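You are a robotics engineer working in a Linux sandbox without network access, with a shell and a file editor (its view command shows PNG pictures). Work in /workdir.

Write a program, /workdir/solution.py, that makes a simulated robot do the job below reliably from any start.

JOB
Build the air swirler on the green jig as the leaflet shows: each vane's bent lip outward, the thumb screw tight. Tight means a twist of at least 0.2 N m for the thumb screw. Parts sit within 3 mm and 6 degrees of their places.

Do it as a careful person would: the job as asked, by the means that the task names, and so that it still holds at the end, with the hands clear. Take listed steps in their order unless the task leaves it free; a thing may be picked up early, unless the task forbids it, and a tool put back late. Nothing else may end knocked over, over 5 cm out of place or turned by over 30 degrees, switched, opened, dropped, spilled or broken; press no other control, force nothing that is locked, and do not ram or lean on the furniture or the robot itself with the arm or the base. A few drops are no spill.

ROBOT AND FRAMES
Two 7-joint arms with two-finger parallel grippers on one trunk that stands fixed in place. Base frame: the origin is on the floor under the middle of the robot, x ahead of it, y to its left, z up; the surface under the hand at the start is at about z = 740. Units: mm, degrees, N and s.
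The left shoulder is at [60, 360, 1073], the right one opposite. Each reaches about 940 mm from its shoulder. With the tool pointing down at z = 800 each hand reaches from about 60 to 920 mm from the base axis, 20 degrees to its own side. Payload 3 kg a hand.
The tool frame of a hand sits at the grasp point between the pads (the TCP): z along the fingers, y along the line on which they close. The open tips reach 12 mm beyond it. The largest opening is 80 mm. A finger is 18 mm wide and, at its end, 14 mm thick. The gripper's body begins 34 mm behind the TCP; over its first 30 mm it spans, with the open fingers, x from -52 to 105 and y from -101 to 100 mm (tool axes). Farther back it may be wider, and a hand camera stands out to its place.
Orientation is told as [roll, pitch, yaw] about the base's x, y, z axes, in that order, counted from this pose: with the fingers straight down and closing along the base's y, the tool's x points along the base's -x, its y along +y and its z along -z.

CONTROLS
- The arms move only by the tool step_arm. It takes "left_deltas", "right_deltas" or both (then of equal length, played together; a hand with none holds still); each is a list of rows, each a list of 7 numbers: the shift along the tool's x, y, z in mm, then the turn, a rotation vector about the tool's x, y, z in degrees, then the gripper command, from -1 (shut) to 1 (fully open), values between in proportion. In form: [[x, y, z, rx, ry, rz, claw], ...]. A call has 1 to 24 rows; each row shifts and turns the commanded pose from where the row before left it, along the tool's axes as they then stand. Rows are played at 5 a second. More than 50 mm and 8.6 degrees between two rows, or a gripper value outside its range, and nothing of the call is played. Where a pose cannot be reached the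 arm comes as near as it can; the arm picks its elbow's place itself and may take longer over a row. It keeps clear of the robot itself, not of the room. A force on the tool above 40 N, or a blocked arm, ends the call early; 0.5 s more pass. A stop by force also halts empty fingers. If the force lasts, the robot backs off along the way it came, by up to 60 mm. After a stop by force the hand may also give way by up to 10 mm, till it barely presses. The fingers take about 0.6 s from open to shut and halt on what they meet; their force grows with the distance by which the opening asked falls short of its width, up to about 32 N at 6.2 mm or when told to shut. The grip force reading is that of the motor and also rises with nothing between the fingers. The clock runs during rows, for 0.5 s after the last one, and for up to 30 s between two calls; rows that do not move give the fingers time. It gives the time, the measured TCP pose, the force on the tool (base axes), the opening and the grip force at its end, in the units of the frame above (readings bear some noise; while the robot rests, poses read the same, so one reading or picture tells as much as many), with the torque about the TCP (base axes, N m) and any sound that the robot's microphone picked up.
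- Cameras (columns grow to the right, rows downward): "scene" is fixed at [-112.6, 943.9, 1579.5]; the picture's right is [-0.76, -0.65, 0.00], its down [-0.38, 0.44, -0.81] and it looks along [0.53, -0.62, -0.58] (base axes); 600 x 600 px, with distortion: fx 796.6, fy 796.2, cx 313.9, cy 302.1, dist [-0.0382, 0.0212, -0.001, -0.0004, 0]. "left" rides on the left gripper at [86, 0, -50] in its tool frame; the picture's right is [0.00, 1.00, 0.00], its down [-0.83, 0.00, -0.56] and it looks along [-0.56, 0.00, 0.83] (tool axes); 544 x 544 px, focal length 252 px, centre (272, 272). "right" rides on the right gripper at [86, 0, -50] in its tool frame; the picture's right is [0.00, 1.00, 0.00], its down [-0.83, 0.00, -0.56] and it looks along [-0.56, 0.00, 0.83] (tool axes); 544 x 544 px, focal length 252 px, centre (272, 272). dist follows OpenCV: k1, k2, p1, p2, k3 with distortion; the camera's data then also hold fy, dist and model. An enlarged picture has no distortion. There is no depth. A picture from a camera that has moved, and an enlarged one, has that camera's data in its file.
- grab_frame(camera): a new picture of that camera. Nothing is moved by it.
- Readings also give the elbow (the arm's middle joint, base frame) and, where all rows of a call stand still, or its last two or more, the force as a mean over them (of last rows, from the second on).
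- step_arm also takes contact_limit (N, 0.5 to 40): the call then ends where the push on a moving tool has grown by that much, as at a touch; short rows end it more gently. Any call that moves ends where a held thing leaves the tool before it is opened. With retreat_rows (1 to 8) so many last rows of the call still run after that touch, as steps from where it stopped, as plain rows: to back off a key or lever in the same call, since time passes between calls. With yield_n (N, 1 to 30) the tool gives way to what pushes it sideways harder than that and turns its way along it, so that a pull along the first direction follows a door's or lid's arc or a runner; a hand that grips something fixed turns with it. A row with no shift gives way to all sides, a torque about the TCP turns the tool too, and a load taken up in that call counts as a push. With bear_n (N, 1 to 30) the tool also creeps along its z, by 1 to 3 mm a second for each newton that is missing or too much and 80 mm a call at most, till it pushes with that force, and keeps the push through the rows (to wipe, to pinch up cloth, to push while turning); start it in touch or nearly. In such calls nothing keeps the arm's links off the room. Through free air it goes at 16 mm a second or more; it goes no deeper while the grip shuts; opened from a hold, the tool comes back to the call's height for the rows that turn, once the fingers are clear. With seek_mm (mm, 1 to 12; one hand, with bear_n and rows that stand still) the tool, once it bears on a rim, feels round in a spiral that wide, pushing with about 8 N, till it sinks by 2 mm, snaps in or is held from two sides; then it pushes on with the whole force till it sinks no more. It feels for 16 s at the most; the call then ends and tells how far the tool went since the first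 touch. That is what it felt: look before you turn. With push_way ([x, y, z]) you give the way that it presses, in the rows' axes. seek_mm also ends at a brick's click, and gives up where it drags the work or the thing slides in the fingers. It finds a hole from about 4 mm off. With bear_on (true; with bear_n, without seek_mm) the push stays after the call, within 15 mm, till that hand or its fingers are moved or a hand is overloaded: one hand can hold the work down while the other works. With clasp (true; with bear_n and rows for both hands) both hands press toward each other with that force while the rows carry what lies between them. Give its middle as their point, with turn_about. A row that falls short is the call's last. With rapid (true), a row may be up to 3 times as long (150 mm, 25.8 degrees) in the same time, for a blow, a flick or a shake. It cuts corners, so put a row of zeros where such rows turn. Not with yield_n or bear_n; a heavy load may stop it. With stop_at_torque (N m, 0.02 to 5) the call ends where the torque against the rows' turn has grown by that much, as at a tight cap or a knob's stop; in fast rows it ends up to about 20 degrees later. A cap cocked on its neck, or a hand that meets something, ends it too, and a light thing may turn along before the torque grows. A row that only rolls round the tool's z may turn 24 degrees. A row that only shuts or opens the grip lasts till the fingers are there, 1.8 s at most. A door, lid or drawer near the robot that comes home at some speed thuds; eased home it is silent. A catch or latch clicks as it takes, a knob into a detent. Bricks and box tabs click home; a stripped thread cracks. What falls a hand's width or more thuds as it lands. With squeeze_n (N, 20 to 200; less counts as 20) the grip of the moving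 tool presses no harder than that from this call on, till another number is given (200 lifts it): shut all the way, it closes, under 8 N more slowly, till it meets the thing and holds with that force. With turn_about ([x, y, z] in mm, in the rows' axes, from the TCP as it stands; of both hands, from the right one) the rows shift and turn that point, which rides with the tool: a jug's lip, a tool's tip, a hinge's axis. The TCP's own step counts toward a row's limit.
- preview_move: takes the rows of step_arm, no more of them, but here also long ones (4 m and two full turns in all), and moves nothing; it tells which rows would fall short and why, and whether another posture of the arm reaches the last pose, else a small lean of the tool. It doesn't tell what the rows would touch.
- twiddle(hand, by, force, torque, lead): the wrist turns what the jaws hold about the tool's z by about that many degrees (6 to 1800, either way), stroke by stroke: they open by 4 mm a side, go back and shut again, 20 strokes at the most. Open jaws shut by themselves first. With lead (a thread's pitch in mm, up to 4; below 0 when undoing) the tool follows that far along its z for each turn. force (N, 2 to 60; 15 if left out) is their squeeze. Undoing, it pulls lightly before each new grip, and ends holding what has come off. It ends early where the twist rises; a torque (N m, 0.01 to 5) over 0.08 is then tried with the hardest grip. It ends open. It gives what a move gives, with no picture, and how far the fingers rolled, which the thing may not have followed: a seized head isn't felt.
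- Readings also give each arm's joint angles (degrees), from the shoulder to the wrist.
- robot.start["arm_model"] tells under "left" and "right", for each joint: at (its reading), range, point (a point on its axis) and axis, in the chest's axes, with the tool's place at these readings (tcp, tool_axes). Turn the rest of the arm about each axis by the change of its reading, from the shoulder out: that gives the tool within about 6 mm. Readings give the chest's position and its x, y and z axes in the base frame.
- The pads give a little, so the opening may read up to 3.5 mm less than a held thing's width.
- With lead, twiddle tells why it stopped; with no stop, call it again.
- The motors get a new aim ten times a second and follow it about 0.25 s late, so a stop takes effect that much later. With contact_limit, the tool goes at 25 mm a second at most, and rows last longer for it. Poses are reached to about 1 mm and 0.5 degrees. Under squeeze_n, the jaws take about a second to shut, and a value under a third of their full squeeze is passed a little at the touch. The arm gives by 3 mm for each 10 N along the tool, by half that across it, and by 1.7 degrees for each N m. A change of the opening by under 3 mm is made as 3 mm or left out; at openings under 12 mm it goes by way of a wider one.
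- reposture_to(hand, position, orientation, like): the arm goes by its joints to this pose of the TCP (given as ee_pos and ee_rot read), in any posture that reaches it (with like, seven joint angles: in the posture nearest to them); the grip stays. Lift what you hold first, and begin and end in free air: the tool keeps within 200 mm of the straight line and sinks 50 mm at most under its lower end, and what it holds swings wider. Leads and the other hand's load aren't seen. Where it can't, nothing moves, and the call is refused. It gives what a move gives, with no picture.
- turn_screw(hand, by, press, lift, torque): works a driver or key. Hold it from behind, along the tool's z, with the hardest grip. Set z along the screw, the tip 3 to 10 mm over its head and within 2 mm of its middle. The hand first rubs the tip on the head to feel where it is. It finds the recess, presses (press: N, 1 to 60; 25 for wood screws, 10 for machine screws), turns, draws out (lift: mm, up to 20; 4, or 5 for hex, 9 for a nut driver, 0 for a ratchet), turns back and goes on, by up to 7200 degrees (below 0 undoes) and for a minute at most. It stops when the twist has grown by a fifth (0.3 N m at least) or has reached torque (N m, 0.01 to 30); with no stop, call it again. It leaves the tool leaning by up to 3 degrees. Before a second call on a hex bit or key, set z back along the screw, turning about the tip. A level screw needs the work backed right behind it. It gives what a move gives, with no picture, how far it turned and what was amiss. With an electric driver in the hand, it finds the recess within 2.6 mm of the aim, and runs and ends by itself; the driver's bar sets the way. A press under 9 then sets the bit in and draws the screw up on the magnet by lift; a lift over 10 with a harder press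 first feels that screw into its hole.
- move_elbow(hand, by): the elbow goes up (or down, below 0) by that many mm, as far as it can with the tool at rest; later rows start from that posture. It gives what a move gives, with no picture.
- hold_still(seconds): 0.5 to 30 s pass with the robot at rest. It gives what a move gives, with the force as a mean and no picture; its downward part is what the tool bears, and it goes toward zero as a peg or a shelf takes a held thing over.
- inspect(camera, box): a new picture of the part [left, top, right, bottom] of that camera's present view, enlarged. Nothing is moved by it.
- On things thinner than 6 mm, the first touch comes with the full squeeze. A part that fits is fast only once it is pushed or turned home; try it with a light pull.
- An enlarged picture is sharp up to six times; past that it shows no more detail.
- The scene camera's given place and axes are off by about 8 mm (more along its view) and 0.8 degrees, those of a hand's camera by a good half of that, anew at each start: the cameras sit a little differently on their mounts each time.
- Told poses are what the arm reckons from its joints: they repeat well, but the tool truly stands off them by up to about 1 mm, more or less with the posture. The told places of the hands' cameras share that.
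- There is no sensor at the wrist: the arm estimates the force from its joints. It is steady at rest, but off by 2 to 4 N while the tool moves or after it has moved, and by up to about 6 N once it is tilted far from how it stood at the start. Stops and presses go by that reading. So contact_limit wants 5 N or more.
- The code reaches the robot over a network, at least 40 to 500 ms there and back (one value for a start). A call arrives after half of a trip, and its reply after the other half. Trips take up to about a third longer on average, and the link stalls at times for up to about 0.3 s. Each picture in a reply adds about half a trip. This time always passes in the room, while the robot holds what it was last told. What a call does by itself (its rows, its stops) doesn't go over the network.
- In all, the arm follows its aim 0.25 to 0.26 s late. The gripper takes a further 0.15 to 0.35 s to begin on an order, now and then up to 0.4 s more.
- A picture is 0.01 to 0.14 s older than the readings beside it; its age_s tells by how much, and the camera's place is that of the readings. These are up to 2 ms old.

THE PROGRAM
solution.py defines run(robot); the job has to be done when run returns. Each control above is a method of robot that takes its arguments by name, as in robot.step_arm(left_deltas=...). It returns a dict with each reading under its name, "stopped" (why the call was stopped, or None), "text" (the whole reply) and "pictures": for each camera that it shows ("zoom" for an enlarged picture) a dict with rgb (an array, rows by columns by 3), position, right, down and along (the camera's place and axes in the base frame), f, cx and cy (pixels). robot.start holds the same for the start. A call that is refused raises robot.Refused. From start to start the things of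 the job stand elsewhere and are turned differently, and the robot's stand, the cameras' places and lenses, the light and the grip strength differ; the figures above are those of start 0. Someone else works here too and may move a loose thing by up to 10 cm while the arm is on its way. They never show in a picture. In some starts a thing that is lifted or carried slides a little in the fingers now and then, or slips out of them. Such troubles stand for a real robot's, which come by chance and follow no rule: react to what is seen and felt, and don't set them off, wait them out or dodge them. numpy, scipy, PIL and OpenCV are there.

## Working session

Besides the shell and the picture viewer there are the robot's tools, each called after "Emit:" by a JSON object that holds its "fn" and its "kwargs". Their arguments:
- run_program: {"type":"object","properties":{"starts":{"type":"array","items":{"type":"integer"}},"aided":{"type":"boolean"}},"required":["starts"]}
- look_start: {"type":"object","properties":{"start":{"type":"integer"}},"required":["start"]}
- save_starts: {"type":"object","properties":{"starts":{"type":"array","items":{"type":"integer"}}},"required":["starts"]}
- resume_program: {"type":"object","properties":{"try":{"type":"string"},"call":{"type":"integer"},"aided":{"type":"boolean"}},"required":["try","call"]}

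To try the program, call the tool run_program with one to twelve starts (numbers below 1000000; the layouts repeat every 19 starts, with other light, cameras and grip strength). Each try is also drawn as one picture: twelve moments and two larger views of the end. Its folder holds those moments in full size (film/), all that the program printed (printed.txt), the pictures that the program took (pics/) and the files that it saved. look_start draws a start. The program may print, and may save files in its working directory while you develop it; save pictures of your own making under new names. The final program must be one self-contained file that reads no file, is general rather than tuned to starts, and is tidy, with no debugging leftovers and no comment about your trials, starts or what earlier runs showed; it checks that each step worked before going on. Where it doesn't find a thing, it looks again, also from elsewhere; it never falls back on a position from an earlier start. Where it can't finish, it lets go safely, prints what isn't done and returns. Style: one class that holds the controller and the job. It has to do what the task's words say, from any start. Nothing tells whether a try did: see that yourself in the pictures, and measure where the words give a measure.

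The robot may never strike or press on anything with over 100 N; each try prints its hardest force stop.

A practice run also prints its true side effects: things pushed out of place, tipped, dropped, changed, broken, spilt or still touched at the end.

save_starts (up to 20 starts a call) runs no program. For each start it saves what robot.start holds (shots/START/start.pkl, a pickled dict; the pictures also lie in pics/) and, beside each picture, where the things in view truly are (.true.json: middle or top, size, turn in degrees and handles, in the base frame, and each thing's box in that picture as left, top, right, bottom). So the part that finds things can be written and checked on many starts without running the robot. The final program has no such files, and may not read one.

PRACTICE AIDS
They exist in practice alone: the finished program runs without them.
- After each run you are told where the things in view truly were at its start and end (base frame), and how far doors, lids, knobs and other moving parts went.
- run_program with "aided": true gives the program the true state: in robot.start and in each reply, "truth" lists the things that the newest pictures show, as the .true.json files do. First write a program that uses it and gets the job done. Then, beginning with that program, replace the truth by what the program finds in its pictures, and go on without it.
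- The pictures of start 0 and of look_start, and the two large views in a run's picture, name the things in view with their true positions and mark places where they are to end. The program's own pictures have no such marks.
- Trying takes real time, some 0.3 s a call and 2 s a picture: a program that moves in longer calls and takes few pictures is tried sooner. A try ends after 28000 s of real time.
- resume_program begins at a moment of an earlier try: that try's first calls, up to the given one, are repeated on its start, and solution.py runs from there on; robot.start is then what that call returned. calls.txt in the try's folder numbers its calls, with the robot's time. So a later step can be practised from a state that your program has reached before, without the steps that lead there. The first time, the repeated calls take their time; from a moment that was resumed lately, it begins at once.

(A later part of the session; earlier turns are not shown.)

```bash
cd /workdir; cat src/0*.py src/10*.py src/11*.py 2>/dev/null
```

```text
"""Builds the air swirler on the green jig: back plate, six vanes, shroud plate, flame cone, thumb screw.

Poses are 4 x 4 matrices in the base frame; lengths are in mm and angles in degrees.
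"""
import functools
import itertools
import math
from types import SimpleNamespace

import cv2
import numpy as np
from scipy import ndimage
from scipy.sparse.csgraph import shortest_path
from scipy.spatial import ConvexHull
from scipy.spatial.transform import Rotation

HANDS = ("left", "right")
OTHER = {"left": "right", "right": "left"}
inv = np.linalg.inv
norm = np.linalg.norm


def shift(x=0.0, y=0.0, z=0.0):
    pose = np.eye(4)
    pose[:3, 3] = x, y, z
    return pose


def turn(x=0.0, y=0.0, z=0.0):
    """The pose that turns by a rotation vector."""
    pose = np.eye(4)
    pose[:3, :3] = cv2.Rodrigues(np.radians([float(x), float(y), float(z)]))[0]
    return pose


def frame(x_axis, y_axis, z_axis, origin):
    pose = np.eye(4)
    pose[:3] = np.column_stack([x_axis, y_axis, z_axis, origin])
    return pose


def placed(pose, points):
    return np.asarray(points, float) @ pose[:3, :3].T + pose[:3, 3]


def unit(vectors):
    vectors = np.asarray(vectors, float)
    return vectors / np.maximum(norm(vectors, axis=-1, keepdims=True), 1e-9)


def rotation_vector(pose):
    return Rotation.from_matrix(pose[:3, :3]).as_rotvec(degrees=True)


def heading(pose):
    return math.degrees(math.atan2(pose[1, 0], pose[0, 0]))


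def angle_between(first, second):
    return math.degrees(math.acos(np.clip(np.dot(first, second), -1, 1)))


def lean(tool):
    return angle_between(tool[:3, 2], [0, 0, -1])


def tilt_and_yaw(pose):
    """A tool's orientation as a yaw of the pose that points down, and the level rotation vector that follows it."""
    axis = np.cross([0, 0, -1], pose[:3, 2])
    tilt = unit(axis) * math.degrees(math.atan2(norm(axis), -pose[2, 2]))
    return tilt, heading(turn(*-tilt) @ pose @ inv(DOWN))


def wrapped(angle, period=360.0):
    return (angle + period / 2) % period - period / 2


DOWN = turn(y=180)
MOUNT = frame([0, 1, 0], [-0.8265, 0, -0.5629], [-0.5629, 0, 0.8265], [86, 0, -50.2])


# ------------------------------------------------------------------------------------------------ shapes
# An edge sample is a row of: point, direction along the edge, direction toward its brighter side (zero: either).

def line(start, end, count, brighter=(0, 0, 0)):
    start, end = np.array(start, float), np.array(end, float)
    points = start + (end - start) * ((np.arange(count) + 0.5) / count)[:, None]
    return np.hstack([points, np.tile([*unit(end - start), *brighter], (count, 1))])


def ring(radius, z, count):
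    angles = (np.arange(count) + 0.5) * 2 * np.pi / count
    return np.column_stack([radius * np.cos(angles), radius * np.sin(angles), np.full(count, float(z))])


def circle(radius, z, count, inside):
    """Edge samples round a disc that is brighter (inside 1) or darker (-1) than its surroundings."""
    out = ring(1.0, 0.0, count)
    return np.hstack([ring(radius, z, count), np.cross([0, 0, 1], out), -inside * out])


def oblong(length, width, z, counts, inside):
    x, y = length / 2, width / 2
    return np.vstack([line([0.4 - x, side * y, z], [x - 0.4, side * y, z], counts[0], [0, -side * inside, 0])
                      for side in (-1, 1)]
                     + [line([side * x, 0.6 - y, z], [side * x, y - 0.6, z], counts[1], [-side * inside, 0, 0])
                        for side in (-1, 1)])


def carried(pose, edges):
    return np.hstack([placed(pose, edges[:, :3]), edges[:, 3:6] @ pose[:3, :3].T, edges[:, 6:] @ pose[:3, :3].T])


def sixfold(*edges):
    return np.vstack([carried(turn(z=60 * k), np.vstack(edges)) for k in range(6)])


def corners(xs, ys, zs):
    return np.stack(np.meshgrid(xs, ys, zs, indexing="ij"), -1).reshape(-1, 3).astype(float)


def solid(*points):
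    """The convex hull of points: its planes, and its edges with the two faces that meet there."""
    hull = ConvexHull(np.vstack(points))
    ends, faces = [], []
    for i, j in np.ndindex(hull.neighbors.shape):
        k = hull.neighbors[i, j]
        if i < k and hull.equations[i, :3] @ hull.equations[k, :3] < 0.9999:
            ends.append(hull.points[np.delete(hull.simplices[i], j)])
            faces.append(hull.equations[[i, k]])
    return SimpleNamespace(planes=np.unique(hull.equations.round(4), axis=0), ends=np.array(ends),
                           faces=np.array(faces), points=hull.points[hull.vertices],
                           triangles=hull.points[hull.simplices], normals=hull.equations[:, :3])


def lathed(*profile, at=np.eye(4), sides=36):
    return solid(*[placed(at, ring(radius, z, sides)) for radius, z in profile])


def distance(part, points):
    """About how far points lie outside a solid."""
    return (points @ part.planes[:, :3].T + part.planes[:, 3]).max(1)


def along_edges(ends, spacing):
    """Points spaced along straight edges, and the edges' directions there."""
    ways = ends[:, 1] - ends[:, 0]
    counts = np.maximum(1, np.round(norm(ways, axis=1) / spacing)).astype(int)
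    index = np.repeat(np.arange(len(counts)), counts)
    shares = (np.arange(len(index)) - np.repeat(np.cumsum(counts) - counts, counts) + 0.5) / counts[index]
    return ends[index, 0] + ways[index] * shares[:, None], unit(ways[index])


def skin(solids, spacing):
    """Points spread over the surfaces of solids."""
    found = []
    for part in solids:
        grid = corners(*[np.linspace(low, high, math.ceil((high - low) / spacing) + 1)
                         for low, high in zip(part.points.min(0), part.points.max(0))])
        depth = distance(part, grid)
        found += [part.points, grid[(depth < 0.02) & (depth > -0.6 * spacing)]]
        if len(part.ends) < 40:
            found.append(along_edges(part.ends, spacing)[0])
    return np.vstack(found)


def facets(solids, count):
    """Points spread evenly over the free surface of solids, and the normals there, as long as the area each stands for."""
    triangles = np.vstack([part.triangles for part in solids])
    normals = np.vstack([part.normals for part in solids])
    areas = np.cumsum(norm(np.cross(triangles[:, 1] - triangles[:, 0], triangles[:, 2] - triangles[:, 0]), axis=1)) / 2
    shares = (np.arange(count) + 0.5) / count * areas[-1]
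    index = np.searchsorted(areas, shares)
    before = np.r_[0, areas][index]
    far, side = np.sqrt((shares - before) / (areas[index] - before)), np.arange(count) * 0.618034 % 1
    points = np.einsum("nk,nkd->nd", np.column_stack([1 - far, far * side, far * (1 - side)]), triangles[index])
    free = np.all([distance(part, points + 0.2 * normals[index]) > 0 for part in solids], axis=0)
    return points[free], normals[index][free] * areas[-1] / count


def creases(solids, spacing):
    """Edge samples along the edges of solids, except where they join."""
    found = []
    for part in solids:
        points, along = along_edges(part.ends, spacing)
        free = np.all([distance(other, points) > 0.25 for other in solids if other is not part], axis=0)
        found.append(np.hstack([points, along, 0 * along])[free])
    return np.vstack(found)


def shape(solids, *marks, tint="light", outline=None, axis=None, grain=6.0):
    """A thing's solids and the edges that show on it.

    Its outline counts too if that is told as brighter (1) or either (0); a round thing has an axis.
    """
    points = skin(solids, grain)
    middle = (points.min(0) + points.max(0)) / 2
    return SimpleNamespace(solids=solids, marks=np.vstack([np.zeros((0, 9)), *marks]), tint=tint, outline=outline,
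                           axis=axis, points=points, middle=middle, radius=norm(points - middle, axis=1).max())


def crosses(solids, starts, ends, slack=0.0):
    """Which of the straight lines pass through one of the solids, grown by slack."""
    hit = np.zeros(len(starts), bool)
    for part in solids:
        depth = starts @ part.planes[:, :3].T + part.planes[:, 3] - slack
        rate = (ends - starts) @ part.planes[:, :3].T
        share = -depth / np.where(np.abs(rate) < 1e-9, 1e-9, rate)
        enter = np.where(rate < -1e-9, share, 0).max(1)
        leave = np.where(rate >= -1e-9, share, 1).min(1)
        hit |= np.maximum(enter, 0) < np.minimum(leave, 1)
    return hit


def outline_edges(model, eye):
    """Edge samples along the outline of a shape as it is seen from a point."""
    found = []
    for part in model.solids:
        front = part.faces[..., :3] @ eye + part.faces[..., 3] > 0
        points, along = along_edges(part.ends[front[:, 0] != front[:, 1]], 1.5)
        out = unit(np.cross(along, points - eye))
        out *= np.sign(np.sum(out * (points - part.points.mean(0)), axis=1))[:, None]
        free = ~crosses(model.solids, eye + 3 * (points + 0.5 * out - eye), eye)
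        found.append(np.hstack([points, along, -model.outline * out])[free])
    return np.vstack(found)


# ------------------------------------------------------------------------------------------------ the things
# Each has its origin under its middle, but a vane at the root of its lower tab, with x toward the lip,
# and the screw in the middle of its head, with x toward the tip.

TABLE = 740.0
PLATE_SLOTS = [turn(z=18 + 60 * k) @ shift(41.28, 0, 10) @ turn(z=52) for k in range(6)]
COMB_SLOTS = [shift(36.1 * (k - 2.5), 0, 11) @ turn(z=90) for k in range(6)]
VANE_SOLIDS = [
    solid(corners([-14.85, 12.3], [-1.5, 1.5], [0, 35.6])),
    solid(placed(shift(12.26) @ turn(z=32.1), corners([0, 11.1], [-1.5, 1.5], [0, 35.6]))),
    solid(corners([-5.05, 5.05], [-1.5, 1.5], [35.6, 40.7]), corners([-3.9, 3.9], [-0.45, 0.45], [43.0])),
    solid(corners([-10, 10], [-1.5, 1.5], [-6.1, 0]), corners([-9.2, 9.2], [-0.7, 0.7], [-7.4]))]
TO_TIP = turn(y=90)
MODELS = {
    "jig": shape(
        [solid(corners([-70.4, 70.4], [-75.5, 75.5], [0, 9.3]), corners([-67.9, 67.9], [-73, 73], [11.9])),
         *[lathed((3.5, 12), (3.5, 19), (2.15, 21.4), at=shift(y=y), sides=12) for y in (-56.3, 56.3)]],
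        *[carried(shift(x, y), circle(4.49, 12.25, 16, 1)) for x in (-61.3, 61.3) for y in (-66.33, 66.33)],
        *[carried(shift(y=y), circle(2.15, 21.43, 8, 1)) for y in (-56.3, 56.3)],
        oblong(140.76, 150.94, 9.3, (10, 10), 0), grain=15),
    "back plate": shape(
        [lathed((65.5, 0), (65.5, 10)), lathed((13.1, 10), (13.1, 46.5)), lathed((9, 46), (9, 62), (7.2, 65.5))],
        circle(65.5, 10, 90, 1), circle(4.31, 63.8, 12, -1),
        sixfold(carried(shift(56.39), circle(3.95, 10, 14, -1)),
                carried(PLATE_SLOTS[0], oblong(21.0, 3.68, 0, (5, 1), -1))), grain=8),
    "shroud plate": shape(
        [lathed((65.45, 0), (65.45, 2.3)), lathed((15, 2.3), (15, 14))],
        circle(65.45, 2.3, 90, 1), circle(9.55, 12.17, 20, -1),
        sixfold(carried(turn(z=2.04) @ shift(24.15), circle(5.39, 2.3, 12, -1)),
                carried(PLATE_SLOTS[0], oblong(12.86, 5.03, -7.7, (4, 2), -1))), grain=8),
    "comb": shape([solid(corners([-108.4, 108.4], [-26.25, 26.25], [0, 11]))],
                  oblong(216.8, 52.5, 11, (45, 16), 1), grain=12),
    "vane": shape(VANE_SOLIDS, creases(VANE_SOLIDS, 1.0), grain=4),
    "flame cone": shape([lathed((14.6, 5), (24.13, 11.9), (24.13, 21.15)), lathed((14.6, 0), (14.6, 5.1))],
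                        circle(24.13, 21.15, 60, 0), circle(22, 21.15, 50, 0), outline=0, axis=2),
    "thumb screw": shape(
        [lathed((13.2, -6.5), (14, -5.7), (14, 5.2), (13.2, 6), at=TO_TIP), lathed((7.8, 5.9), (7.8, 15.4), at=TO_TIP),
         lathed((3.8, 15), (3.8, 35.5), (2.3, 37.6), at=TO_TIP)], tint="warm", outline=1, axis=0),
    "block": shape([solid(corners([-22, 22], [-22, 22], [0, 29]))], oblong(44, 44, 29, (14, 14), 1), grain=12),
    "leaflet": shape(
        [solid(corners([0, 193], [-210, 210], [0]), corners([0], [-210, 210], [4]),
               corners([193], [-210, 210], [268]))],
        line([0, -205, 4], [0, 205, 4], 60, [1, 0, 1]),
        *[line([0, y, 4], [58, y, 83], 14, [0, -y, 0]) for y in (-210, 210)], grain=60)}


@functools.lru_cache(maxsize=64)
def gripper(opening):
    """The hand in the tool frame, at an opening."""
    half = opening / 2
    fingers = []
    for side in (-1, 1):
        def band(x, inner, outer, z):
            return corners([-x, x], [side * (half + inner), side * (half + outer)], [z])
        fingers += [solid(band(9.2, 0, 14.5, -6), band(9.2, 0, 14.5, 9.5), band(7, 0, 14.5, 12)),
                    solid(band(9.2, 8, 15, -6), band(12, 17, 27, -24), band(12, 17, 28, -36))]
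    body = [solid(corners([-30, 30], [-102, 102], [-100, -33])), solid(corners([-54, 90], [-24, 24], [-100, -70])),
            solid(corners([-54, -25], [-24, 24], [-70, -43])),
            solid(placed(MOUNT, corners([-25, 25], [-23, 23], [-27, 1]))), lathed((52, -280), (52, -100), sides=12)]
    model = shape(fingers + body, grain=40)
    model.points = np.vstack([skin(fingers, 3.0), skin(body[:4], 9.0), skin(body[4:], 25.0)])
    model.in_view = shape(fingers + body[:1], grain=40)
    return model


def finger_marks(opening):
    """The edges that show on the fingers, in the frame in which the hand's camera is told to sit."""
    marks = []
    for side in (-1, 1):
        def edge(start, end, count, brighter):
            start, end = [(x, side * (opening / 2 + y), z) for x, y, z in (start, end)]
            return line(start, end, count, np.multiply(brighter, [1, side, 1]))
        marks += [edge((9.23, 9.43, -4), (9.23, 9.43, 7.5), 12, (0, 1, 0)),
                  edge((7.15, 2, 10.65), (7.15, 8, 10.65), 5, (0, 0, 1)),
                  edge((7.15, 10.6, 10.65), (7.15, 13.2, 10.65), 3, (0, 0, -1)),
                  edge((9.13, 14.45, -4), (9.13, 14.37, 7.5), 10, (0, -1, 0)),
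                  edge((-7, 8.03, -6.64), (7, 8.03, -6.64), 10, (0, 1, 0)),
                  edge((-8.7, 1.5, -6.04), (-8.7, 7, -6.04), 6, (-1, 0, 0)),
                  edge((9.83, 16.84, -9), (9.83, 22.79, -18), 8, (0, -1, 0)),
                  edge((-9.01, 8.95, -8), (-9.01, 13.2, -16), 8, (0, 1, 0))]
    return SimpleNamespace(solids=[], marks=carried(inv(MOUNT), np.vstack(marks)), tint="light", outline=None, axis=None)
```

```bash
cd /workdir; cat src/12_grips.py src/15_vision.py src/17_survey.py
```

```text
def grips(point, spins, tilts, width, opening, floor=-math.inf, within=np.eye(4), dip=0.0):
    """Ways to hold a thing: the tool's poses in its frame, with the pads' middle at a point or raised off a floor.

    The point and the floor are told within a frame on the thing. With a dip the fingers feel their way further down.
    """
    found = []
    for spin, tilt in itertools.product(spins, tilts):
        pose = shift(*point) @ turn(z=spin) @ DOWN @ turn(y=tilt) @ shift(z=-3.25)
        lowest = placed(pose, [[-7, 0, 12], [7, 0, 12], [-9.2, 0, 9.5], [9.2, 0, 9.5]])[:, 2].min()
        found.append(SimpleNamespace(pose=within @ shift(z=max(0.0, floor - lowest)) @ pose, width=width,
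                                     opening=opening, dip=dip))
    return found


def edge_grips(lying, places):
    """Ways to pinch a vane that lies in this pose by its edges, at places along the x axis."""
    points, found = placed(lying, MODELS["vane"].points), []
    for x in places:
        across, floor = points[np.abs(points[:, 0] - x) < 8, 1], points[:, 2].min()
        found += grips((x, (across.min() + across.max()) / 2, floor), (0, 180), (0, 12, -12, 24, -24, 36, -36),
                       np.ptp(across), round(np.ptp(across) + 7), floor + 2.4, inv(lying), dip=7)
    return found


VANES = [f"vane {k + 1}" for k in range(6)]
ALL_ROUND = range(0, 360, 15)
LEANS = (0, 15, -15, 30, -30, 45)
LIP_UP, LIP_DOWN = shift(z=1.5) @ turn(x=90), shift(z=3.8) @ turn(x=-90) @ turn(z=-9)
UPSIDE_DOWN = shift(z=21.15) @ turn(x=180)

# The grips by which the parts go into their seats, and those by which the screw is turned.
GRIPS = {
    "back plate": grips((0, 0, 35.8), ALL_ROUND, (0, 10, -10, 20, -20, 30), 26.2, 46),
    "shroud plate": grips((0, 0, 12), ALL_ROUND, (0, 10, -10, 20), 30, 48, floor=3.9),
    "flame cone": grips((0, 0, 16.5), ALL_ROUND, LEANS, 48.3, 64),
    "thumb screw": grips((0, 0, 0), (180,), (45, 55), 28, 42),
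    **dict.fromkeys(VANES, [
        grip for spin, way in ((0, 1), (180, -1))
        for tilt, x, z in [(-16, 2, 35), (-8, 0.3, 32)] + [(tilt, -1.5, 29.5) for tilt in (-32, -24, 0, 8, 16, 24, 32, 40)]
        for grip in grips((x, 0, z), [spin], [way * tilt], 3, 15)])}
TURNING_GRIPS = grips((0, 0, 4.5), ALL_ROUND, (0,), 28, 42)

# The grips for parts that lie awkwardly, and the poses in which parts rest on the table.
LOOSE_GRIPS = {
    "back plate": GRIPS["back plate"],
    "shroud plate": GRIPS["shroud plate"],
    "flame cone": GRIPS["flame cone"] + grips((0, 0, 5), ALL_ROUND, LEANS + (-45,), 48.3, 60, 2.4, inv(UPSIDE_DOWN)),
    "thumb screw": [grip for roll in range(0, 360, 30) for grip in (
        grips((0, 0, 0), (0, 180), LEANS, 28, 40, within=turn(x=roll))
        + grips((15.5, 0, 0), (90, 270), (0, 15, -15), 44, 58, within=turn(x=roll))
        + grips((7.5, 0, 0), (0,), (45,), 28, 40, within=turn(x=roll))
        + grips((7.5, 0, 0), (180,), (-45,), 28, 40, within=turn(x=roll)))],
    **dict.fromkeys(VANES, [grip for lying in (LIP_UP, LIP_DOWN) for grip in (
        edge_grips(turn(z=90 * np.sign(lying[2, 1])) @ lying, (6, 12, 18, 28)) + edge_grips(lying, (0, 20.5)))])}
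RESTS = {
    "back plate": [np.eye(4)], "shroud plate": [np.eye(4)], "flame cone": [np.eye(4), UPSIDE_DOWN],
    "thumb screw": [shift(z=13.7) @ turn(x=roll) for roll in range(0, 360, 30)],
    **dict.fromkeys(VANES, [LIP_UP, LIP_DOWN])}

# Where a part goes: what it sits on and its possible poses there; and from how high that guides it.
SEATS = {
    "back plate": [("jig", shift(z=12) @ turn(z=30 + 60 * k)) for k in range(6)],
    "shroud plate": [("back plate", shift(z=47.3) @ turn(z=60 * k)) for k in range(6)],
    "flame cone": [("shroud plate", shift(z=13.7) @ turn(z=spin)) for spin in ALL_ROUND],
    "thumb screw": [("flame cone", shift(z=36.2) @ turn(z=spin) @ TO_TIP) for spin in ALL_ROUND],
    **dict.fromkeys(VANES, [("comb", slot @ turn(z=spin)) for slot in COMB_SLOTS for spin in (0, 180)]
                    + [("back plate", slot) for slot in PLATE_SLOTS])}
ENTRY = {"back plate": 9.5, "shroud plate": 18.2, "flame cone": 4.5, "thumb screw": 14.5, **dict.fromkeys(VANES, 7.4)}
SWAYS = [shift(z=-5) @ turn(x=angle) @ shift(z=5) for angle in (0, 4, -4)]
THREAD_LEAD, THREAD_TRAVEL = 1.25, 7.7

STANDOFF = shift(z=-75)
HIGH = 1050.0
PARKED = {"left": shift(420, 480, HIGH) @ DOWN, "right": shift(420, -480, HIGH) @ DOWN}
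LOOKOUTS = [(hand, shift(x, y, HIGH) @ DOWN) for hand, x, y in (
    ("left", 520, 380), ("left", 720, 380), ("left", 720, 110), ("left", 520, 110),
    ("right", 520, -330), ("right", 720, -330), ("right", 720, -90), ("right", 520, -90))]
MORE_LOOKOUTS = [(hand, shift(x, side * y, HIGH) @ turn(z=side * yaw) @ DOWN)
                 for x, y, yaw in ((400, 240, 0), (780, 230, 0), (620, 0, 60), (620, 420, -70), (620, 520, 0))
                 for hand, side in (("left", 1), ("right", -1))]
VIEWPOINTS = [shift(x, y, 205) @ turn(y=-pitch) @ DOWN for x, y, pitch in (
    (-70, 0, 0), (0, 140, 0), (70, 0, 0), (0, -140, 0), (-70, 130, 0), (-70, -130, 0), (20, 0, 20), (0, 140, 20),
    (0, -140, 20), (-140, 0, 20), (-110, 150, 20), (-110, -150, 20))]


# ------------------------------------------------------------------------------------------------ fitting shapes to pictures

def project(view, points):
    local = placed(inv(view.camera), points)
    return local[..., :2] / np.maximum(local[..., 2:], 5.0) * view.f + view.centre


def sampled(image, pixels):
    return cv2.remap(image, pixels.astype("f4"), None, cv2.INTER_LINEAR).reshape(*pixels.shape[:2], -1)


def seen_edges(view, model, pose, around=()):
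    """The edge samples of a shape that neither it nor the (shape, pose) pairs around it hide, in the base frame."""
    eye = view.camera[:3, 3]
    own_eye = placed(inv(pose), eye)
    edges = model.marks if model.outline is None else np.vstack([model.marks, outline_edges(model, own_eye)])
    lifted = edges[:, :3] + 0.6 * unit(own_eye - edges[:, :3])
    edges = carried(pose, edges[~crosses(model.solids, lifted, own_eye, -0.05)])
    pixels = project(view, edges[:, :3])
    edges = edges[np.all((pixels > 3) & (pixels < len(view.rgb) - 4), axis=1)]
    edges = edges[norm(np.cross(edges[:, 3:6], unit(edges[:, :3] - eye)), axis=1) > 0.25]
    for other, where in around:
        edges = edges[~crosses(other.solids, placed(inv(where), edges[:, :3]), placed(inv(where), eye), 0.6)]
    return edges


def pictured(view, edges):
    """Each edge sample's pixel, the way across the edge there, and whether it gets brighter (1) that way."""
    pixels = project(view, edges[:, :3])
    across = unit(project(view, edges[:, :3] + 0.2 * edges[:, 3:6]) - pixels) @ np.array([[0, 1], [-1, 0]])
    brighter = project(view, edges[:, :3] + 0.2 * unit(edges[:, 6:])) - pixels
    return pixels, across, np.sign(np.sum(brighter * across, axis=1).round(6))


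def contrast(view, tint, blur, pixels, across, side):
    """The height of the step in the picture at pixels (tries by samples), counted the way that it should go."""
    blur = 1.25 ** round(math.log(max(blur, 1.25), 1.25))
    if (tint, blur) not in view.cache:
        image = view.rgb.astype("f4")
        if tint == "warm":
            image = 70 * np.log((image[..., 1] + 8) / (image[..., 2] + 8))
        image = cv2.GaussianBlur(image, (0, 0), blur) * np.float32(math.hypot(blur, 1.2) * 2.5 / 8)
        view.cache[tint, blur] = cv2.Sobel(image, -1, 1, 0), cv2.Sobel(image, -1, 0, 1)
    steps = sum(sampled(slope, pixels) * across[:, [axis]] for axis, slope in enumerate(view.cache[tint, blur]))
    return np.where(side == 0, np.sqrt(np.mean(steps ** 2, -1)), side * steps.mean(-1))


def pixel_size(view, points):
    return np.median(placed(inv(view.camera), points)[:, 2]) / view.f


def agreement(view, model, edges, moves, step):
    """How well edge samples lie on edges of the picture after each of the moves, from -1 to 1."""
    _, across, side = pictured(view, edges)
    blur = 0.4 * step / pixel_size(view, edges[:, :3])
    steps = contrast(view, model.tint, blur, project(view, edges[:, :3] + moves[:, None]), across, side)
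    return np.mean(steps / (np.abs(steps) + 15), axis=1)


def sweep(view, model, pose, plane, span, swing, step, around=()):
    """The best of the poses that are shifted along the plane's x and y and turned about its z."""
    grid = step * np.arange(-math.ceil(span / step), math.ceil(span / step) + 1)
    moves = corners(grid, grid, [0]) @ plane[:3, :3].T
    turns = math.ceil(math.radians(swing) * model.radius / step)
    best, best_score = pose, -1.0
    for angle in np.linspace(-swing, swing, 2 * turns + 1) if turns else [0]:
        turned = plane @ turn(z=angle) @ inv(plane) @ pose
        edges = seen_edges(view, model, turned, around)
        if len(edges) >= 12:
            scores = agreement(view, model, edges, moves, step)
            if scores.max() > best_score:
                best, best_score = shift(*moves[scores.argmax()]) @ turned, scores.max()
    return best


def match_edges(view, model, edges, reach):
    """For each sample: whether the picture has an edge within reach, and the normal of the plane that holds it."""
    pixels, across, side = pictured(view, edges)
    reach = max(reach / pixel_size(view, edges[:, :3]), 2.5)
    offsets = np.linspace(-1.2 * reach, 1.2 * reach, 33)
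    steps = contrast(view, model.tint, reach / 7, pixels + offsets[:, None, None] * across, across, side)
    peak = (steps[1:-1] >= steps[:-2]) & (steps[1:-1] >= steps[2:]) & (steps[1:-1] > 6)
    weighed = np.sqrt(np.abs(steps[1:-1])) * np.exp(-0.5 * (offsets[1:-1, None] / reach) ** 2)
    best = np.where(peak, weighed, 0).argmax(0)
    before, top, after = [steps[best + i, np.arange(len(edges))] for i in range(3)]
    fraction = np.clip(0.5 * (before - after) / np.minimum(before - 2 * top + after, -1e-6), -1, 1)
    found = pixels + (offsets[best + 1] + fraction * (offsets[1] - offsets[0]))[:, None] * across
    depth = -np.sum(across * (found - view.centre), axis=1) / view.f
    return peak.any(0), unit(np.column_stack([across, depth])) @ view.camera[:3, :3].T


def refine(sights, pose, spread, reaches=(2, 1.4, 1, 0.7, 0.5, 0.4), around=(), axes=np.eye(4)):
    """Fits a pose to (view, shape) pairs, letting it go by about spread along and about the axes of a frame.

    Gives the pose and the share of the edge samples that then lie on edges of the pictures.
    """
    scaled = np.kron(np.eye(2), axes[:3, :3].T @ pose[:3, :3]) / np.reshape(spread, (6, 1))
    start, change, weight, hits = pose, np.zeros(6), scaled.T @ scaled, np.zeros(0, bool)
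    axis = sights[0][1].axis
    if axis is not None:
        weight[3 + axis, 3 + axis] += 1e4
    for reach in reaches:
        matrix, pull, hits = weight, -weight @ change, np.zeros(0, bool)
        for view, model in sights:
            edges = seen_edges(view, model, pose, around)
            if len(edges) < 12:
                continue
            found, normals = match_edges(view, model, edges, reach)
            misses = np.sum(normals * (edges[:, :3] - view.camera[:3, 3]), axis=1)
            normals = normals @ pose[:3, :3]
            slopes = np.hstack([normals, np.radians(np.cross(placed(inv(pose), edges[:, :3]), normals))])
            pixel = pixel_size(view, edges[:, :3])
            trust = found / (1 + (misses / max(reach / 2, pixel)) ** 2) ** 2 / max(0.3, reach / 3, pixel) ** 2
            matrix = matrix + slopes.T @ (slopes * trust[:, None])
            pull = pull - slopes.T @ (trust * misses)
            hits = np.r_[hits, found & (np.abs(misses) < max(0.3, pixel))]
        change = change + np.linalg.solve(matrix, pull)
        pose = start @ shift(*change[:3]) @ turn(*change[3:])
    return pose, hits.sum() / max(len(hits), 30)


def find_mount(views):
    """Where a hand's camera sits in the tool frame, from its pictures of the fingers; and how well that fits."""
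    sights = [(SimpleNamespace(**{**vars(view), "camera": np.eye(4)}), finger_marks(view.opening)) for view in views]
    across = np.arange(-10, 10.1, 1.0)
    moves = corners(across, across, np.arange(-26, 26.1, 2.0))
    scores = sum(agreement(view, model, model.marks, moves, 1.0) for view, model in sights)
    pose, quality = refine(sights, shift(*moves[scores.argmax()]), [4, 4, 8, 0.4, 0.4, 0.4],
                           (1.2, 1, 0.8, 0.6, 0.4, 0.3, 0.3))
    return MOUNT @ inv(pose), quality


# ------------------------------------------------------------------------------------------------ searching the table

CELL = 2.0
CELLS = corners(np.arange(260, 1120, CELL), np.arange(-660, 800, CELL), [TABLE + 6]).reshape(430, -1, 3)


def colours(rgb, seen=True):
    """Masks of the kinds of colour in an image, told against the table's."""
    red, green, blue = np.log(rgb + 8).transpose(2, 0, 1)
    redness, warmth = red - green, green - blue
    table = seen & (redness > 0.16) & (warmth < 0.45)
    if table.sum() > 500:
        redness, warmth = redness - np.median(redness[table]), warmth - np.median(warmth[table])
    kinds = {"blue": warmth < -0.5, "green": (redness < -0.6) & (warmth > -0.1),
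             "orange": (redness > 0.15) & (warmth > 0.22), "yellow": (redness < 0.3) & (warmth > 0.45),
             "grey": (redness < -0.15) & (redness > -0.6) & (np.abs(warmth) < 0.4),
             "bare": (np.abs(redness) < 0.15) & (np.abs(warmth) < 0.2)}
    return {kind: mask & seen for kind, mask in kinds.items()}


def colour_map(view):
    """The kinds of colour that the cells of the table have in a wide picture."""
    pixels = project(view, CELLS)
    size = len(view.rgb)
    seen = np.all((pixels > 1) & (pixels < [size - 2, 0.62 * size]), axis=-1)
    return colours(sampled(cv2.GaussianBlur(view.rgb.astype("f4"), (0, 0), 0.8), pixels), seen)


def share_in(mask, region):
    """For each cell, the share of a region about it that the mask fills."""
    return cv2.filter2D(mask.astype("f4"), -1, region / region.sum(), borderType=cv2.BORDER_CONSTANT)


def blots(mask, ground, length, width=None, yaws=(0,), least=0.5):
    """Poses where a disc or an oblong of that size fills the mask with ground about it, the best first."""
    half = math.ceil((length * 0.75 + 24) / CELL)
    offsets = CELL * corners(*[np.arange(-half, half + 1)] * 2, [0])
    scores = []
    for yaw in yaws:
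        local = placed(turn(z=-yaw), offsets).reshape(2 * half + 1, -1, 3)[..., :2]
        out = (np.abs(local) - [length / 2, width / 2]).max(-1) if width else norm(local, axis=-1) - length / 2
        scores.append(share_in(mask, out < -1) * share_in(ground, (out > 6) & (out < 22)))
    best, which = np.max(scores, axis=0), np.argmax(scores, axis=0)
    found = []
    while best.max() > least and len(found) < 3:
        cell = np.unravel_index(best.argmax(), best.shape)
        found.append(shift(*CELLS[cell][:2], TABLE) @ turn(z=yaws[which[cell]]))
        best[norm(CELLS - CELLS[cell], axis=-1) < max(40, 0.6 * length)] = 0
    return found


def patches(mask, least_area):
    """The cells of each connected part of a mask that is at least that large."""
    labels, count = ndimage.label(ndimage.binary_opening(mask, iterations=3))
    sizes = np.bincount(labels.ravel()) * CELL ** 2
    return [CELLS[labels == k] for k in range(1, count + 1) if sizes[k] >= least_area]


def leaflet_guesses(mask):
    """The pose where a long straight edge has bare table before it and the pale sheet behind it."""
    offsets = CELL * corners(np.arange(-60, 61), np.arange(-110, 111), [0])
    yaws, scores = np.arange(-28, 29, 2), []
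    for yaw in yaws:
        x, y, _ = placed(turn(z=-yaw), offsets).reshape(121, -1, 3).transpose(2, 0, 1)
        strip = (np.abs(x) < 14) & (np.abs(y) < 210)
        scores.append(share_in(mask["grey"], strip & (x > 0)) * share_in(mask["bare"], strip & (x < 0)))
    best = np.max(scores, axis=0)
    cell = np.unravel_index(best.argmax(), best.shape)
    pose = shift(*CELLS[cell][:2], TABLE) @ turn(z=yaws[np.argmax(scores, axis=0)[cell]])
    return [pose] if best.max() > 0.6 else []


def guesses(name, mask):
    """Rough poses at which a thing may stand, from a colour map."""
    ground = mask["bare"] | mask["green"]
    if name == "leaflet":
        return leaflet_guesses(mask)
    if name == "jig":
        return blots(mask["green"], mask["bare"], 141, 151, np.arange(-90, 90, 10))
    if name == "comb":
        return blots(mask["grey"], ground, 217, 60, np.arange(0, 180, 7.5))
    if name == "block":
        return blots(mask["grey"], ground, 58)
    if name == "flame cone":
        return blots(mask["orange"], ground, 48, least=0.3)
    if name == "thumb screw":
        return [pose @ shift(z=13.7) for pose in blots(mask["yellow"], ground, 30, least=0.22)]
    return blots(mask["grey"], ground, 131, least=0.62)
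```

```bash
cd /workdir; cat src/18_locate.py src/20_motion.py src/25_pictures.py
```

```text
# ------------------------------------------------------------------------------------------------ things in any pose

COLOURS = {"flame cone": "orange", "thumb screw": "yellow"}


def covered(view, solids, margin=0):
    """The mask of the pixels that (solid, pose) pairs cover."""
    mask = np.zeros(view.rgb.shape[:2], "u1")
    for part, pose in solids:
        points = placed(pose, part.points)
        if placed(inv(view.camera), points)[:, 2].max() > 20:
            pixels = np.clip(project(view, points), -4000, 4000)
            cv2.fillConvexPoly(mask, cv2.convexHull(np.round(16 * pixels).astype("i4")), 1, shift=4)
    return cv2.dilate(mask, np.ones((2 * margin + 1,) * 2, "u1")) > 0


def evidence(view, name, things, margin=2):
    """For each pixel: 1 if it has a thing's colour, -1 if not, and 0 where the known things leave that open."""
    rgb = cv2.GaussianBlur(view.rgb.astype("f4"), (0, 0), 1.0)
    like, brightness = colours(rgb)[COLOURS.get(name, "grey")], rgb.mean(-1)
    tall, flat = [], []
    for model, pose in things:
        for part in model.solids:
            level = np.ptp(placed(pose, part.points)[:, 2]) < 13 and model.radius > 65
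            if model is not MODELS["jig"]:
                (flat if level else tall).append((part, pose))
    hidden = covered(view, tall, margin)
    image = np.where(like, 1, -1).astype("f4")
    for ground in flat:
        ground = covered(view, [ground], 3) & like & ~hidden
        if name in VANES and ground.sum() > 200:
            level = np.percentile(brightness[ground], 80)
            image[ground] = np.clip((0.63 - brightness[ground] / level) * 7, -1, 1)
        else:
            image[ground] = 0
    return image * ~hidden


def cover(view, image, skin_points, normals, poses):
    """For each pose, the image summed over the area that a surface then shows to the camera."""
    local = inv(view.camera) @ poses
    points = skin_points @ local[:, :3, :3].transpose(0, 2, 1) + local[:, None, :3, 3]
    areas = np.maximum(0, -np.sum(normals @ local[:, :3, :3].transpose(0, 2, 1) * points, -1)) / norm(points, axis=-1)
    pixels = points[..., :2] / np.maximum(points[..., 2:], 5.0) * view.f + view.centre
    return np.sum(areas * sampled(image, pixels)[..., 0], axis=1)


def poses_from(rotations, origins):
    poses = np.tile(np.eye(4), (len(origins), 1, 1))
    poses[:, :3, :3], poses[:, :3, 3] = rotations.as_matrix(), origins
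    return poses


def silhouette_poses(views, images, model, centre, radius):
    """Poses near a point in which a shape best fills the evidence of several views, the best first."""
    def blurred(size):
        return [cv2.GaussianBlur(image, (0, 0), size / pixel_size(view, [centre])) for view, image in zip(views, images)]

    across = np.arange(-radius, radius + 1, 6.0)
    grid = corners(centre[0] + across, centre[1] + across, TABLE + np.arange(3, 100, 6.0))
    votes = sum(sampled(image, project(view, grid).reshape(len(across), -1, 2)).ravel()
                for view, image in zip(views, blurred(model.radius / 4)))
    spots = []
    for _ in range(3):
        spots.append(grid[votes.argmax()])
        votes[norm(grid - spots[-1], axis=1) < 1.2 * model.radius] = -math.inf
    random, (points, normals) = np.random.default_rng(0), facets(model.solids, 320)
    turns = np.vstack([(Rotation.from_euler("z", yaw, degrees=True) * Rotation.create_group("O")).as_quat()
                       for yaw in (0, 45)])
    poses = poses_from(Rotation.from_quat(np.tile(turns, (3, 1))), np.repeat(spots, len(turns), axis=0))
    for keep, size, rounds in ((144, 0.16, 5), (40, 0.1, 12), (16, 0.05, 14), (12, 0.025, 10)):
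        soft, poses, step = blurred(max(0.04, size / 2) * model.radius), poses[:keep], size * model.radius
        for _ in range(rounds):
            moves = random.normal(size=(len(poses) * 10, 6)) * (np.arange(len(poses) * 10) % 10 / 9)[:, None]
            tries = np.repeat(poses, 10, axis=0) @ poses_from(Rotation.from_rotvec(1.6 * size * moves[:, 3:]),
                                                              step * moves[:, :3])
            scores = sum(cover(view, image, points - model.middle, normals, tries)
                         for view, image in zip(views, soft)).reshape(-1, 10)
            poses = tries[np.arange(len(poses)) * 10 + scores.argmax(1)][np.argsort(-scores.max(1))]
    return poses @ shift(*-model.middle)


def mismatch(model, first, second):
    """How far apart two poses of a thing are, in mm and in degrees."""
    error = inv(first) @ second
    if model.axis is None:
        return norm(error[:3, 3]), norm(rotation_vector(error))
    return norm(error[:3, 3]), angle_between(error[:3, model.axis], np.eye(3)[model.axis])


def best_pose(views, name, model, centre, radius, hints=()):
    """The pose, however turned, in which several views show a thing near a point; and how well it fits them."""
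    starts = list(hints)
    for pose in silhouette_poses(views, [evidence(view, name, view.around) for view in views], model, centre, radius):
        if all(sum(mismatch(model, pose, other)) > 7 for other in starts):
            starts.append(pose)
    if name in VANES:
        starts += [starts[len(hints)] @ shift(3.8, 2, 17.8) @ turn(*flip) @ shift(-3.8, -2, -17.8) for flip in 180 * np.eye(3)]
    found, sights = [], [(view, model) for view in views]
    for pose in starts:
        if "plate" in name:
            pose = max((refine(sights, pose @ turn(z=spin), [8] * 6, (5, 3, 2, 1), views[0].around) for spin in range(0, 60, 10)),
                       key=lambda fit: fit[1])[0]
        pose, _ = refine(sights, pose, [4, 4, 4, 8, 8, 8], (3, 2.5, 2, 1.4, 1, 0.7, 0.5, 0.4), views[0].around)
        quality = np.mean([refine([(view, model)], pose, [0.5] * 3 + [0.2] * 3, (0.8, 0.5, 0.4), view.around)[1]
                           for view in views])
        found.append((pose, quality * (placed(pose, model.points)[:, 2].min() > TABLE - 3)))
    return max(found, key=lambda fit: fit[1])


class SwirlerJob:
    """The controller of both arms and the job that they do."""

    def __init__(self, robot):
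        self.robot = robot
        self.reading = dict(robot.start)
        self.claw = {hand: 1.0 for hand in HANDS}
        self.aim = {hand: self.tool(hand) for hand in HANDS}
        self.arm = {hand: self.read_arm_model(hand) for hand in HANDS}
        self.lens = robot.start["pictures"]
        self.mount = {hand: MOUNT for hand in HANDS}
        self.models = {**MODELS, **{name: MODELS["vane"] for name in VANES}}
        self.place = {}
        self.ever = {kind: np.zeros(CELLS.shape[:2], bool) for kind in ("bare", "blue", "yellow")}
        self.grip = {}
        self.lost = {}
        self.checked = set()

    # ---------------------------------------------------------------- kinematics

    def read_arm_model(self, hand):
        model = self.robot.start["arm_model"][hand]
        chest = frame(*self.robot.start["chest axes"], self.robot.start["chest position"])
        return SimpleNamespace(
            at=np.array(model["at"]), limits=np.array(model["range"]), points=placed(chest, model["point"]),
            axes=unit(np.array(model["axis"]) @ chest[:3, :3].T),
            tool=chest @ frame(*unit(model["tool_axes"]), model["tcp"]),
            side=1.0 if hand == "left" else -1.0)

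    def forward(self, hand, joints):
        """The tool's pose at these joint angles, and its Jacobian per degree."""
        arm = self.arm[hand]
        rot, offset = np.eye(3), np.zeros(3)
        axes, points = np.empty((7, 3)), np.empty((7, 3))
        for i, angle in enumerate(np.radians(joints - arm.at)):
            axes[i], points[i] = rot @ arm.axes[i], rot @ arm.points[i] + offset
            rot = rot @ cv2.Rodrigues(arm.axes[i] * angle)[0]
            offset = points[i] - rot @ arm.points[i]
        pose = frame(*rot.T, offset) @ arm.tool
        return pose, np.vstack([np.radians(np.cross(axes, pose[:3, 3] - points).T), axes.T])

    def rough_posture(self, hand, pose):
        """A first guess at the joint angles for a pose, and at the mm of reach left over."""
        arm = self.arm[hand]
        wrist = placed(pose, [0, 0, -207]) - arm.points[0]
        azimuth = math.degrees(math.atan2(wrist[1], wrist[0]))
        middle = arm.limits[6].mean()
        roll = middle + wrapped(arm.side * (tilt_and_yaw(pose)[1] - azimuth) - middle)
        return (np.array([-arm.side * azimuth, 35, 0, 90, 0, 55, roll]),
                719 - math.hypot(norm(wrist[:2]) - 88, wrist[2]))

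    def strain(self, hand, pose):
        """How awkward a pose is for the arm; infinite if it is plainly out of reach."""
        joints, spare = self.rough_posture(hand, pose)
        if spare < -15 or lean(pose) > 62:
            return math.inf
        roll = joints[6] - self.arm[hand].limits[6].mean()
        return 0.3 * max(0.0, 35 - spare) + (roll / 55) ** 2 + 0.25 * lean(pose)

    def posture(self, hand, pose):
        """The elbow-up joint angles for a pose and the mm of reach left over; no angles if it is out of reach."""
        arm = self.arm[hand]
        joints, spare = self.rough_posture(hand, pose)
        if spare < -25:
            return None, spare
        free, upright = [0, 1, 3, 4, 5, 6], joints.copy()
        for _ in range(25):
            now, jacobian = self.forward(hand, joints)
            error = np.r_[pose[:3, 3] - now[:3, 3], np.degrees(cv2.Rodrigues(pose[:3, :3] @ now[:3, :3].T)[0][:, 0])]
            if norm(error) < 0.3:
                break
            step = np.linalg.lstsq(jacobian[:, free], error, rcond=1e-4)[0]
            joints[free] += step * min(1.0, 25 / np.abs(step).max())
            joints[3] = max(joints[3], 28.0)
        else:
            return None, min(spare, -1.0)
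        spare = 719.3 - math.sqrt(326.6 ** 2 + 392.8 ** 2 + 2 * 326.6 * 392.8 * math.cos(math.radians(joints[3] - 26.8)))
        inside = all(np.all((angles > arm.limits[:, 0] + 6) & (angles < arm.limits[:, 1] - 6)) for angles in (joints, upright))
        return (joints if inside and joints[5] > 10 and abs(joints[4]) < 100 else None), spare

    def reaches(self, hand, pose, spare=3.0):
        joints, left_over = self.posture(hand, pose)
        return joints is not None and left_over >= spare

    # ---------------------------------------------------------------- controls

    def call(self, control, **arguments):
        reply = getattr(self.robot, control)(**arguments)
        if "time_s" in reply:
            self.reading = reply
        return reply

    def tool(self, hand):
        pose = shift(*self.reading[hand + "_ee_pos"])
        pose[:3, :3] = Rotation.from_euler("xyz", self.reading[hand + "_ee_rot"], degrees=True).as_matrix()
        return pose @ DOWN

    def opening(self, hand):
        return self.reading[hand + "_opening"]

    def force(self, hand):
        return np.array(self.reading.get(hand + "_mean force", self.reading[hand + "_ft_force"]))

    def path(self, hand, start, goal, stride, swing):
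        """Poses along the straight line, with the wrist rolling the way that its joint range allows."""
        (first_tilt, first_yaw), (last_tilt, last_yaw) = tilt_and_yaw(start), tilt_and_yaw(goal)
        first, last = self.rough_posture(hand, start)[0], self.rough_posture(hand, goal)[0]
        roll = wrapped(last_yaw - first_yaw)
        if abs(roll) > 15:
            wrist = self.reading[hand + "_joint angles"][6]
            wrist += wrapped(first[6] - wrist)
            roll += 360 * round((self.arm[hand].side * (last[6] - wrist - last[0] + first[0]) - roll) / 360)
        way = goal[:3, 3] - start[:3, 3]
        swept = math.hypot(norm(last_tilt - first_tilt), roll) if lean(start) + lean(goal) < 10 else norm(last_tilt - first_tilt) + abs(roll)
        count = max(1, math.ceil(max(norm(way) / stride, swept / swing)))
        return [shift(*start[:3, 3] + way * share) @ turn(*first_tilt + (last_tilt - first_tilt) * share)
                @ turn(z=first_yaw + roll * share) @ DOWN for share in np.arange(1, count + 1) / count]

    def play(self, hand, poses, **options):
        """Plays the poses as rows; False if the call was stopped or fell short."""
        rows, last = [], self.aim[hand]
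        for pose in poses:
            step = inv(last) @ pose
            rows.append([*map(float, step[:3, 3]), *map(float, rotation_vector(step)), self.claw[hand]])
            last = pose
        for i in range(0, len(rows), 24):
            reply = self.call("step_arm", **{hand + "_deltas": rows[i:i + 24]}, **options)
            if reply["stopped"] or "out of reach" in reply["text"]:
                self.aim[hand] = self.tool(hand)
                return False
        self.aim[hand] = last
        return True

    def move(self, hand, *goals, stride=45.0, swing=8.0, rest=2, **options):
        poses, start = [], self.aim[hand]
        for goal in goals:
            poses += self.path(hand, start, goal, stride, swing)
            start = goal
        return self.play(hand, poses + [start] * rest, **options)

    def set_opening(self, hand, opening, rest=1, **options):
        self.claw[hand] = float(np.clip(opening / 40 - 1, -1, 1))
        return self.play(hand, [self.aim[hand]] * (1 + rest), **options)

    # ---------------------------------------------------------------- pictures

    def as_view(self, picture, hand):
        tool = self.tool(hand)
        return SimpleNamespace(
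            rgb=np.asarray(picture["rgb"]), f=picture["f"], centre=np.array([picture["cx"], picture["cy"]]) - 0.5,
            hand=hand, tool=tool, camera=tool @ self.mount[hand], opening=self.opening(hand), cache={})

    def snap(self, hand):
        return self.as_view(self.call("grab_frame", camera=hand)["pictures"][hand], hand)

    def zoom(self, hand, points):
        """An enlarged picture that just holds these points."""
        lens = self.lens[hand]
        local = placed(inv(self.tool(hand) @ self.mount[hand]), points)
        pixels = local[:, :2] / np.maximum(local[:, 2:], 10) * lens["f"] + [lens["cx"], lens["cy"]]
        size = lens["rgb"].shape[0]
        low, high = np.clip(pixels.min(0), 0, size), np.clip(pixels.max(0), 0, size)
        side = int(np.clip((high - low).max() + 8, size / 6, size - 2))
        corner = np.clip(np.round((low + high - side) / 2), 0, size - side).astype(int).tolist()
        reply = self.call("inspect", camera=hand, box=[*corner, corner[0] + side, corner[1] + side])
        return self.as_view(reply["pictures"]["zoom"], hand)
```

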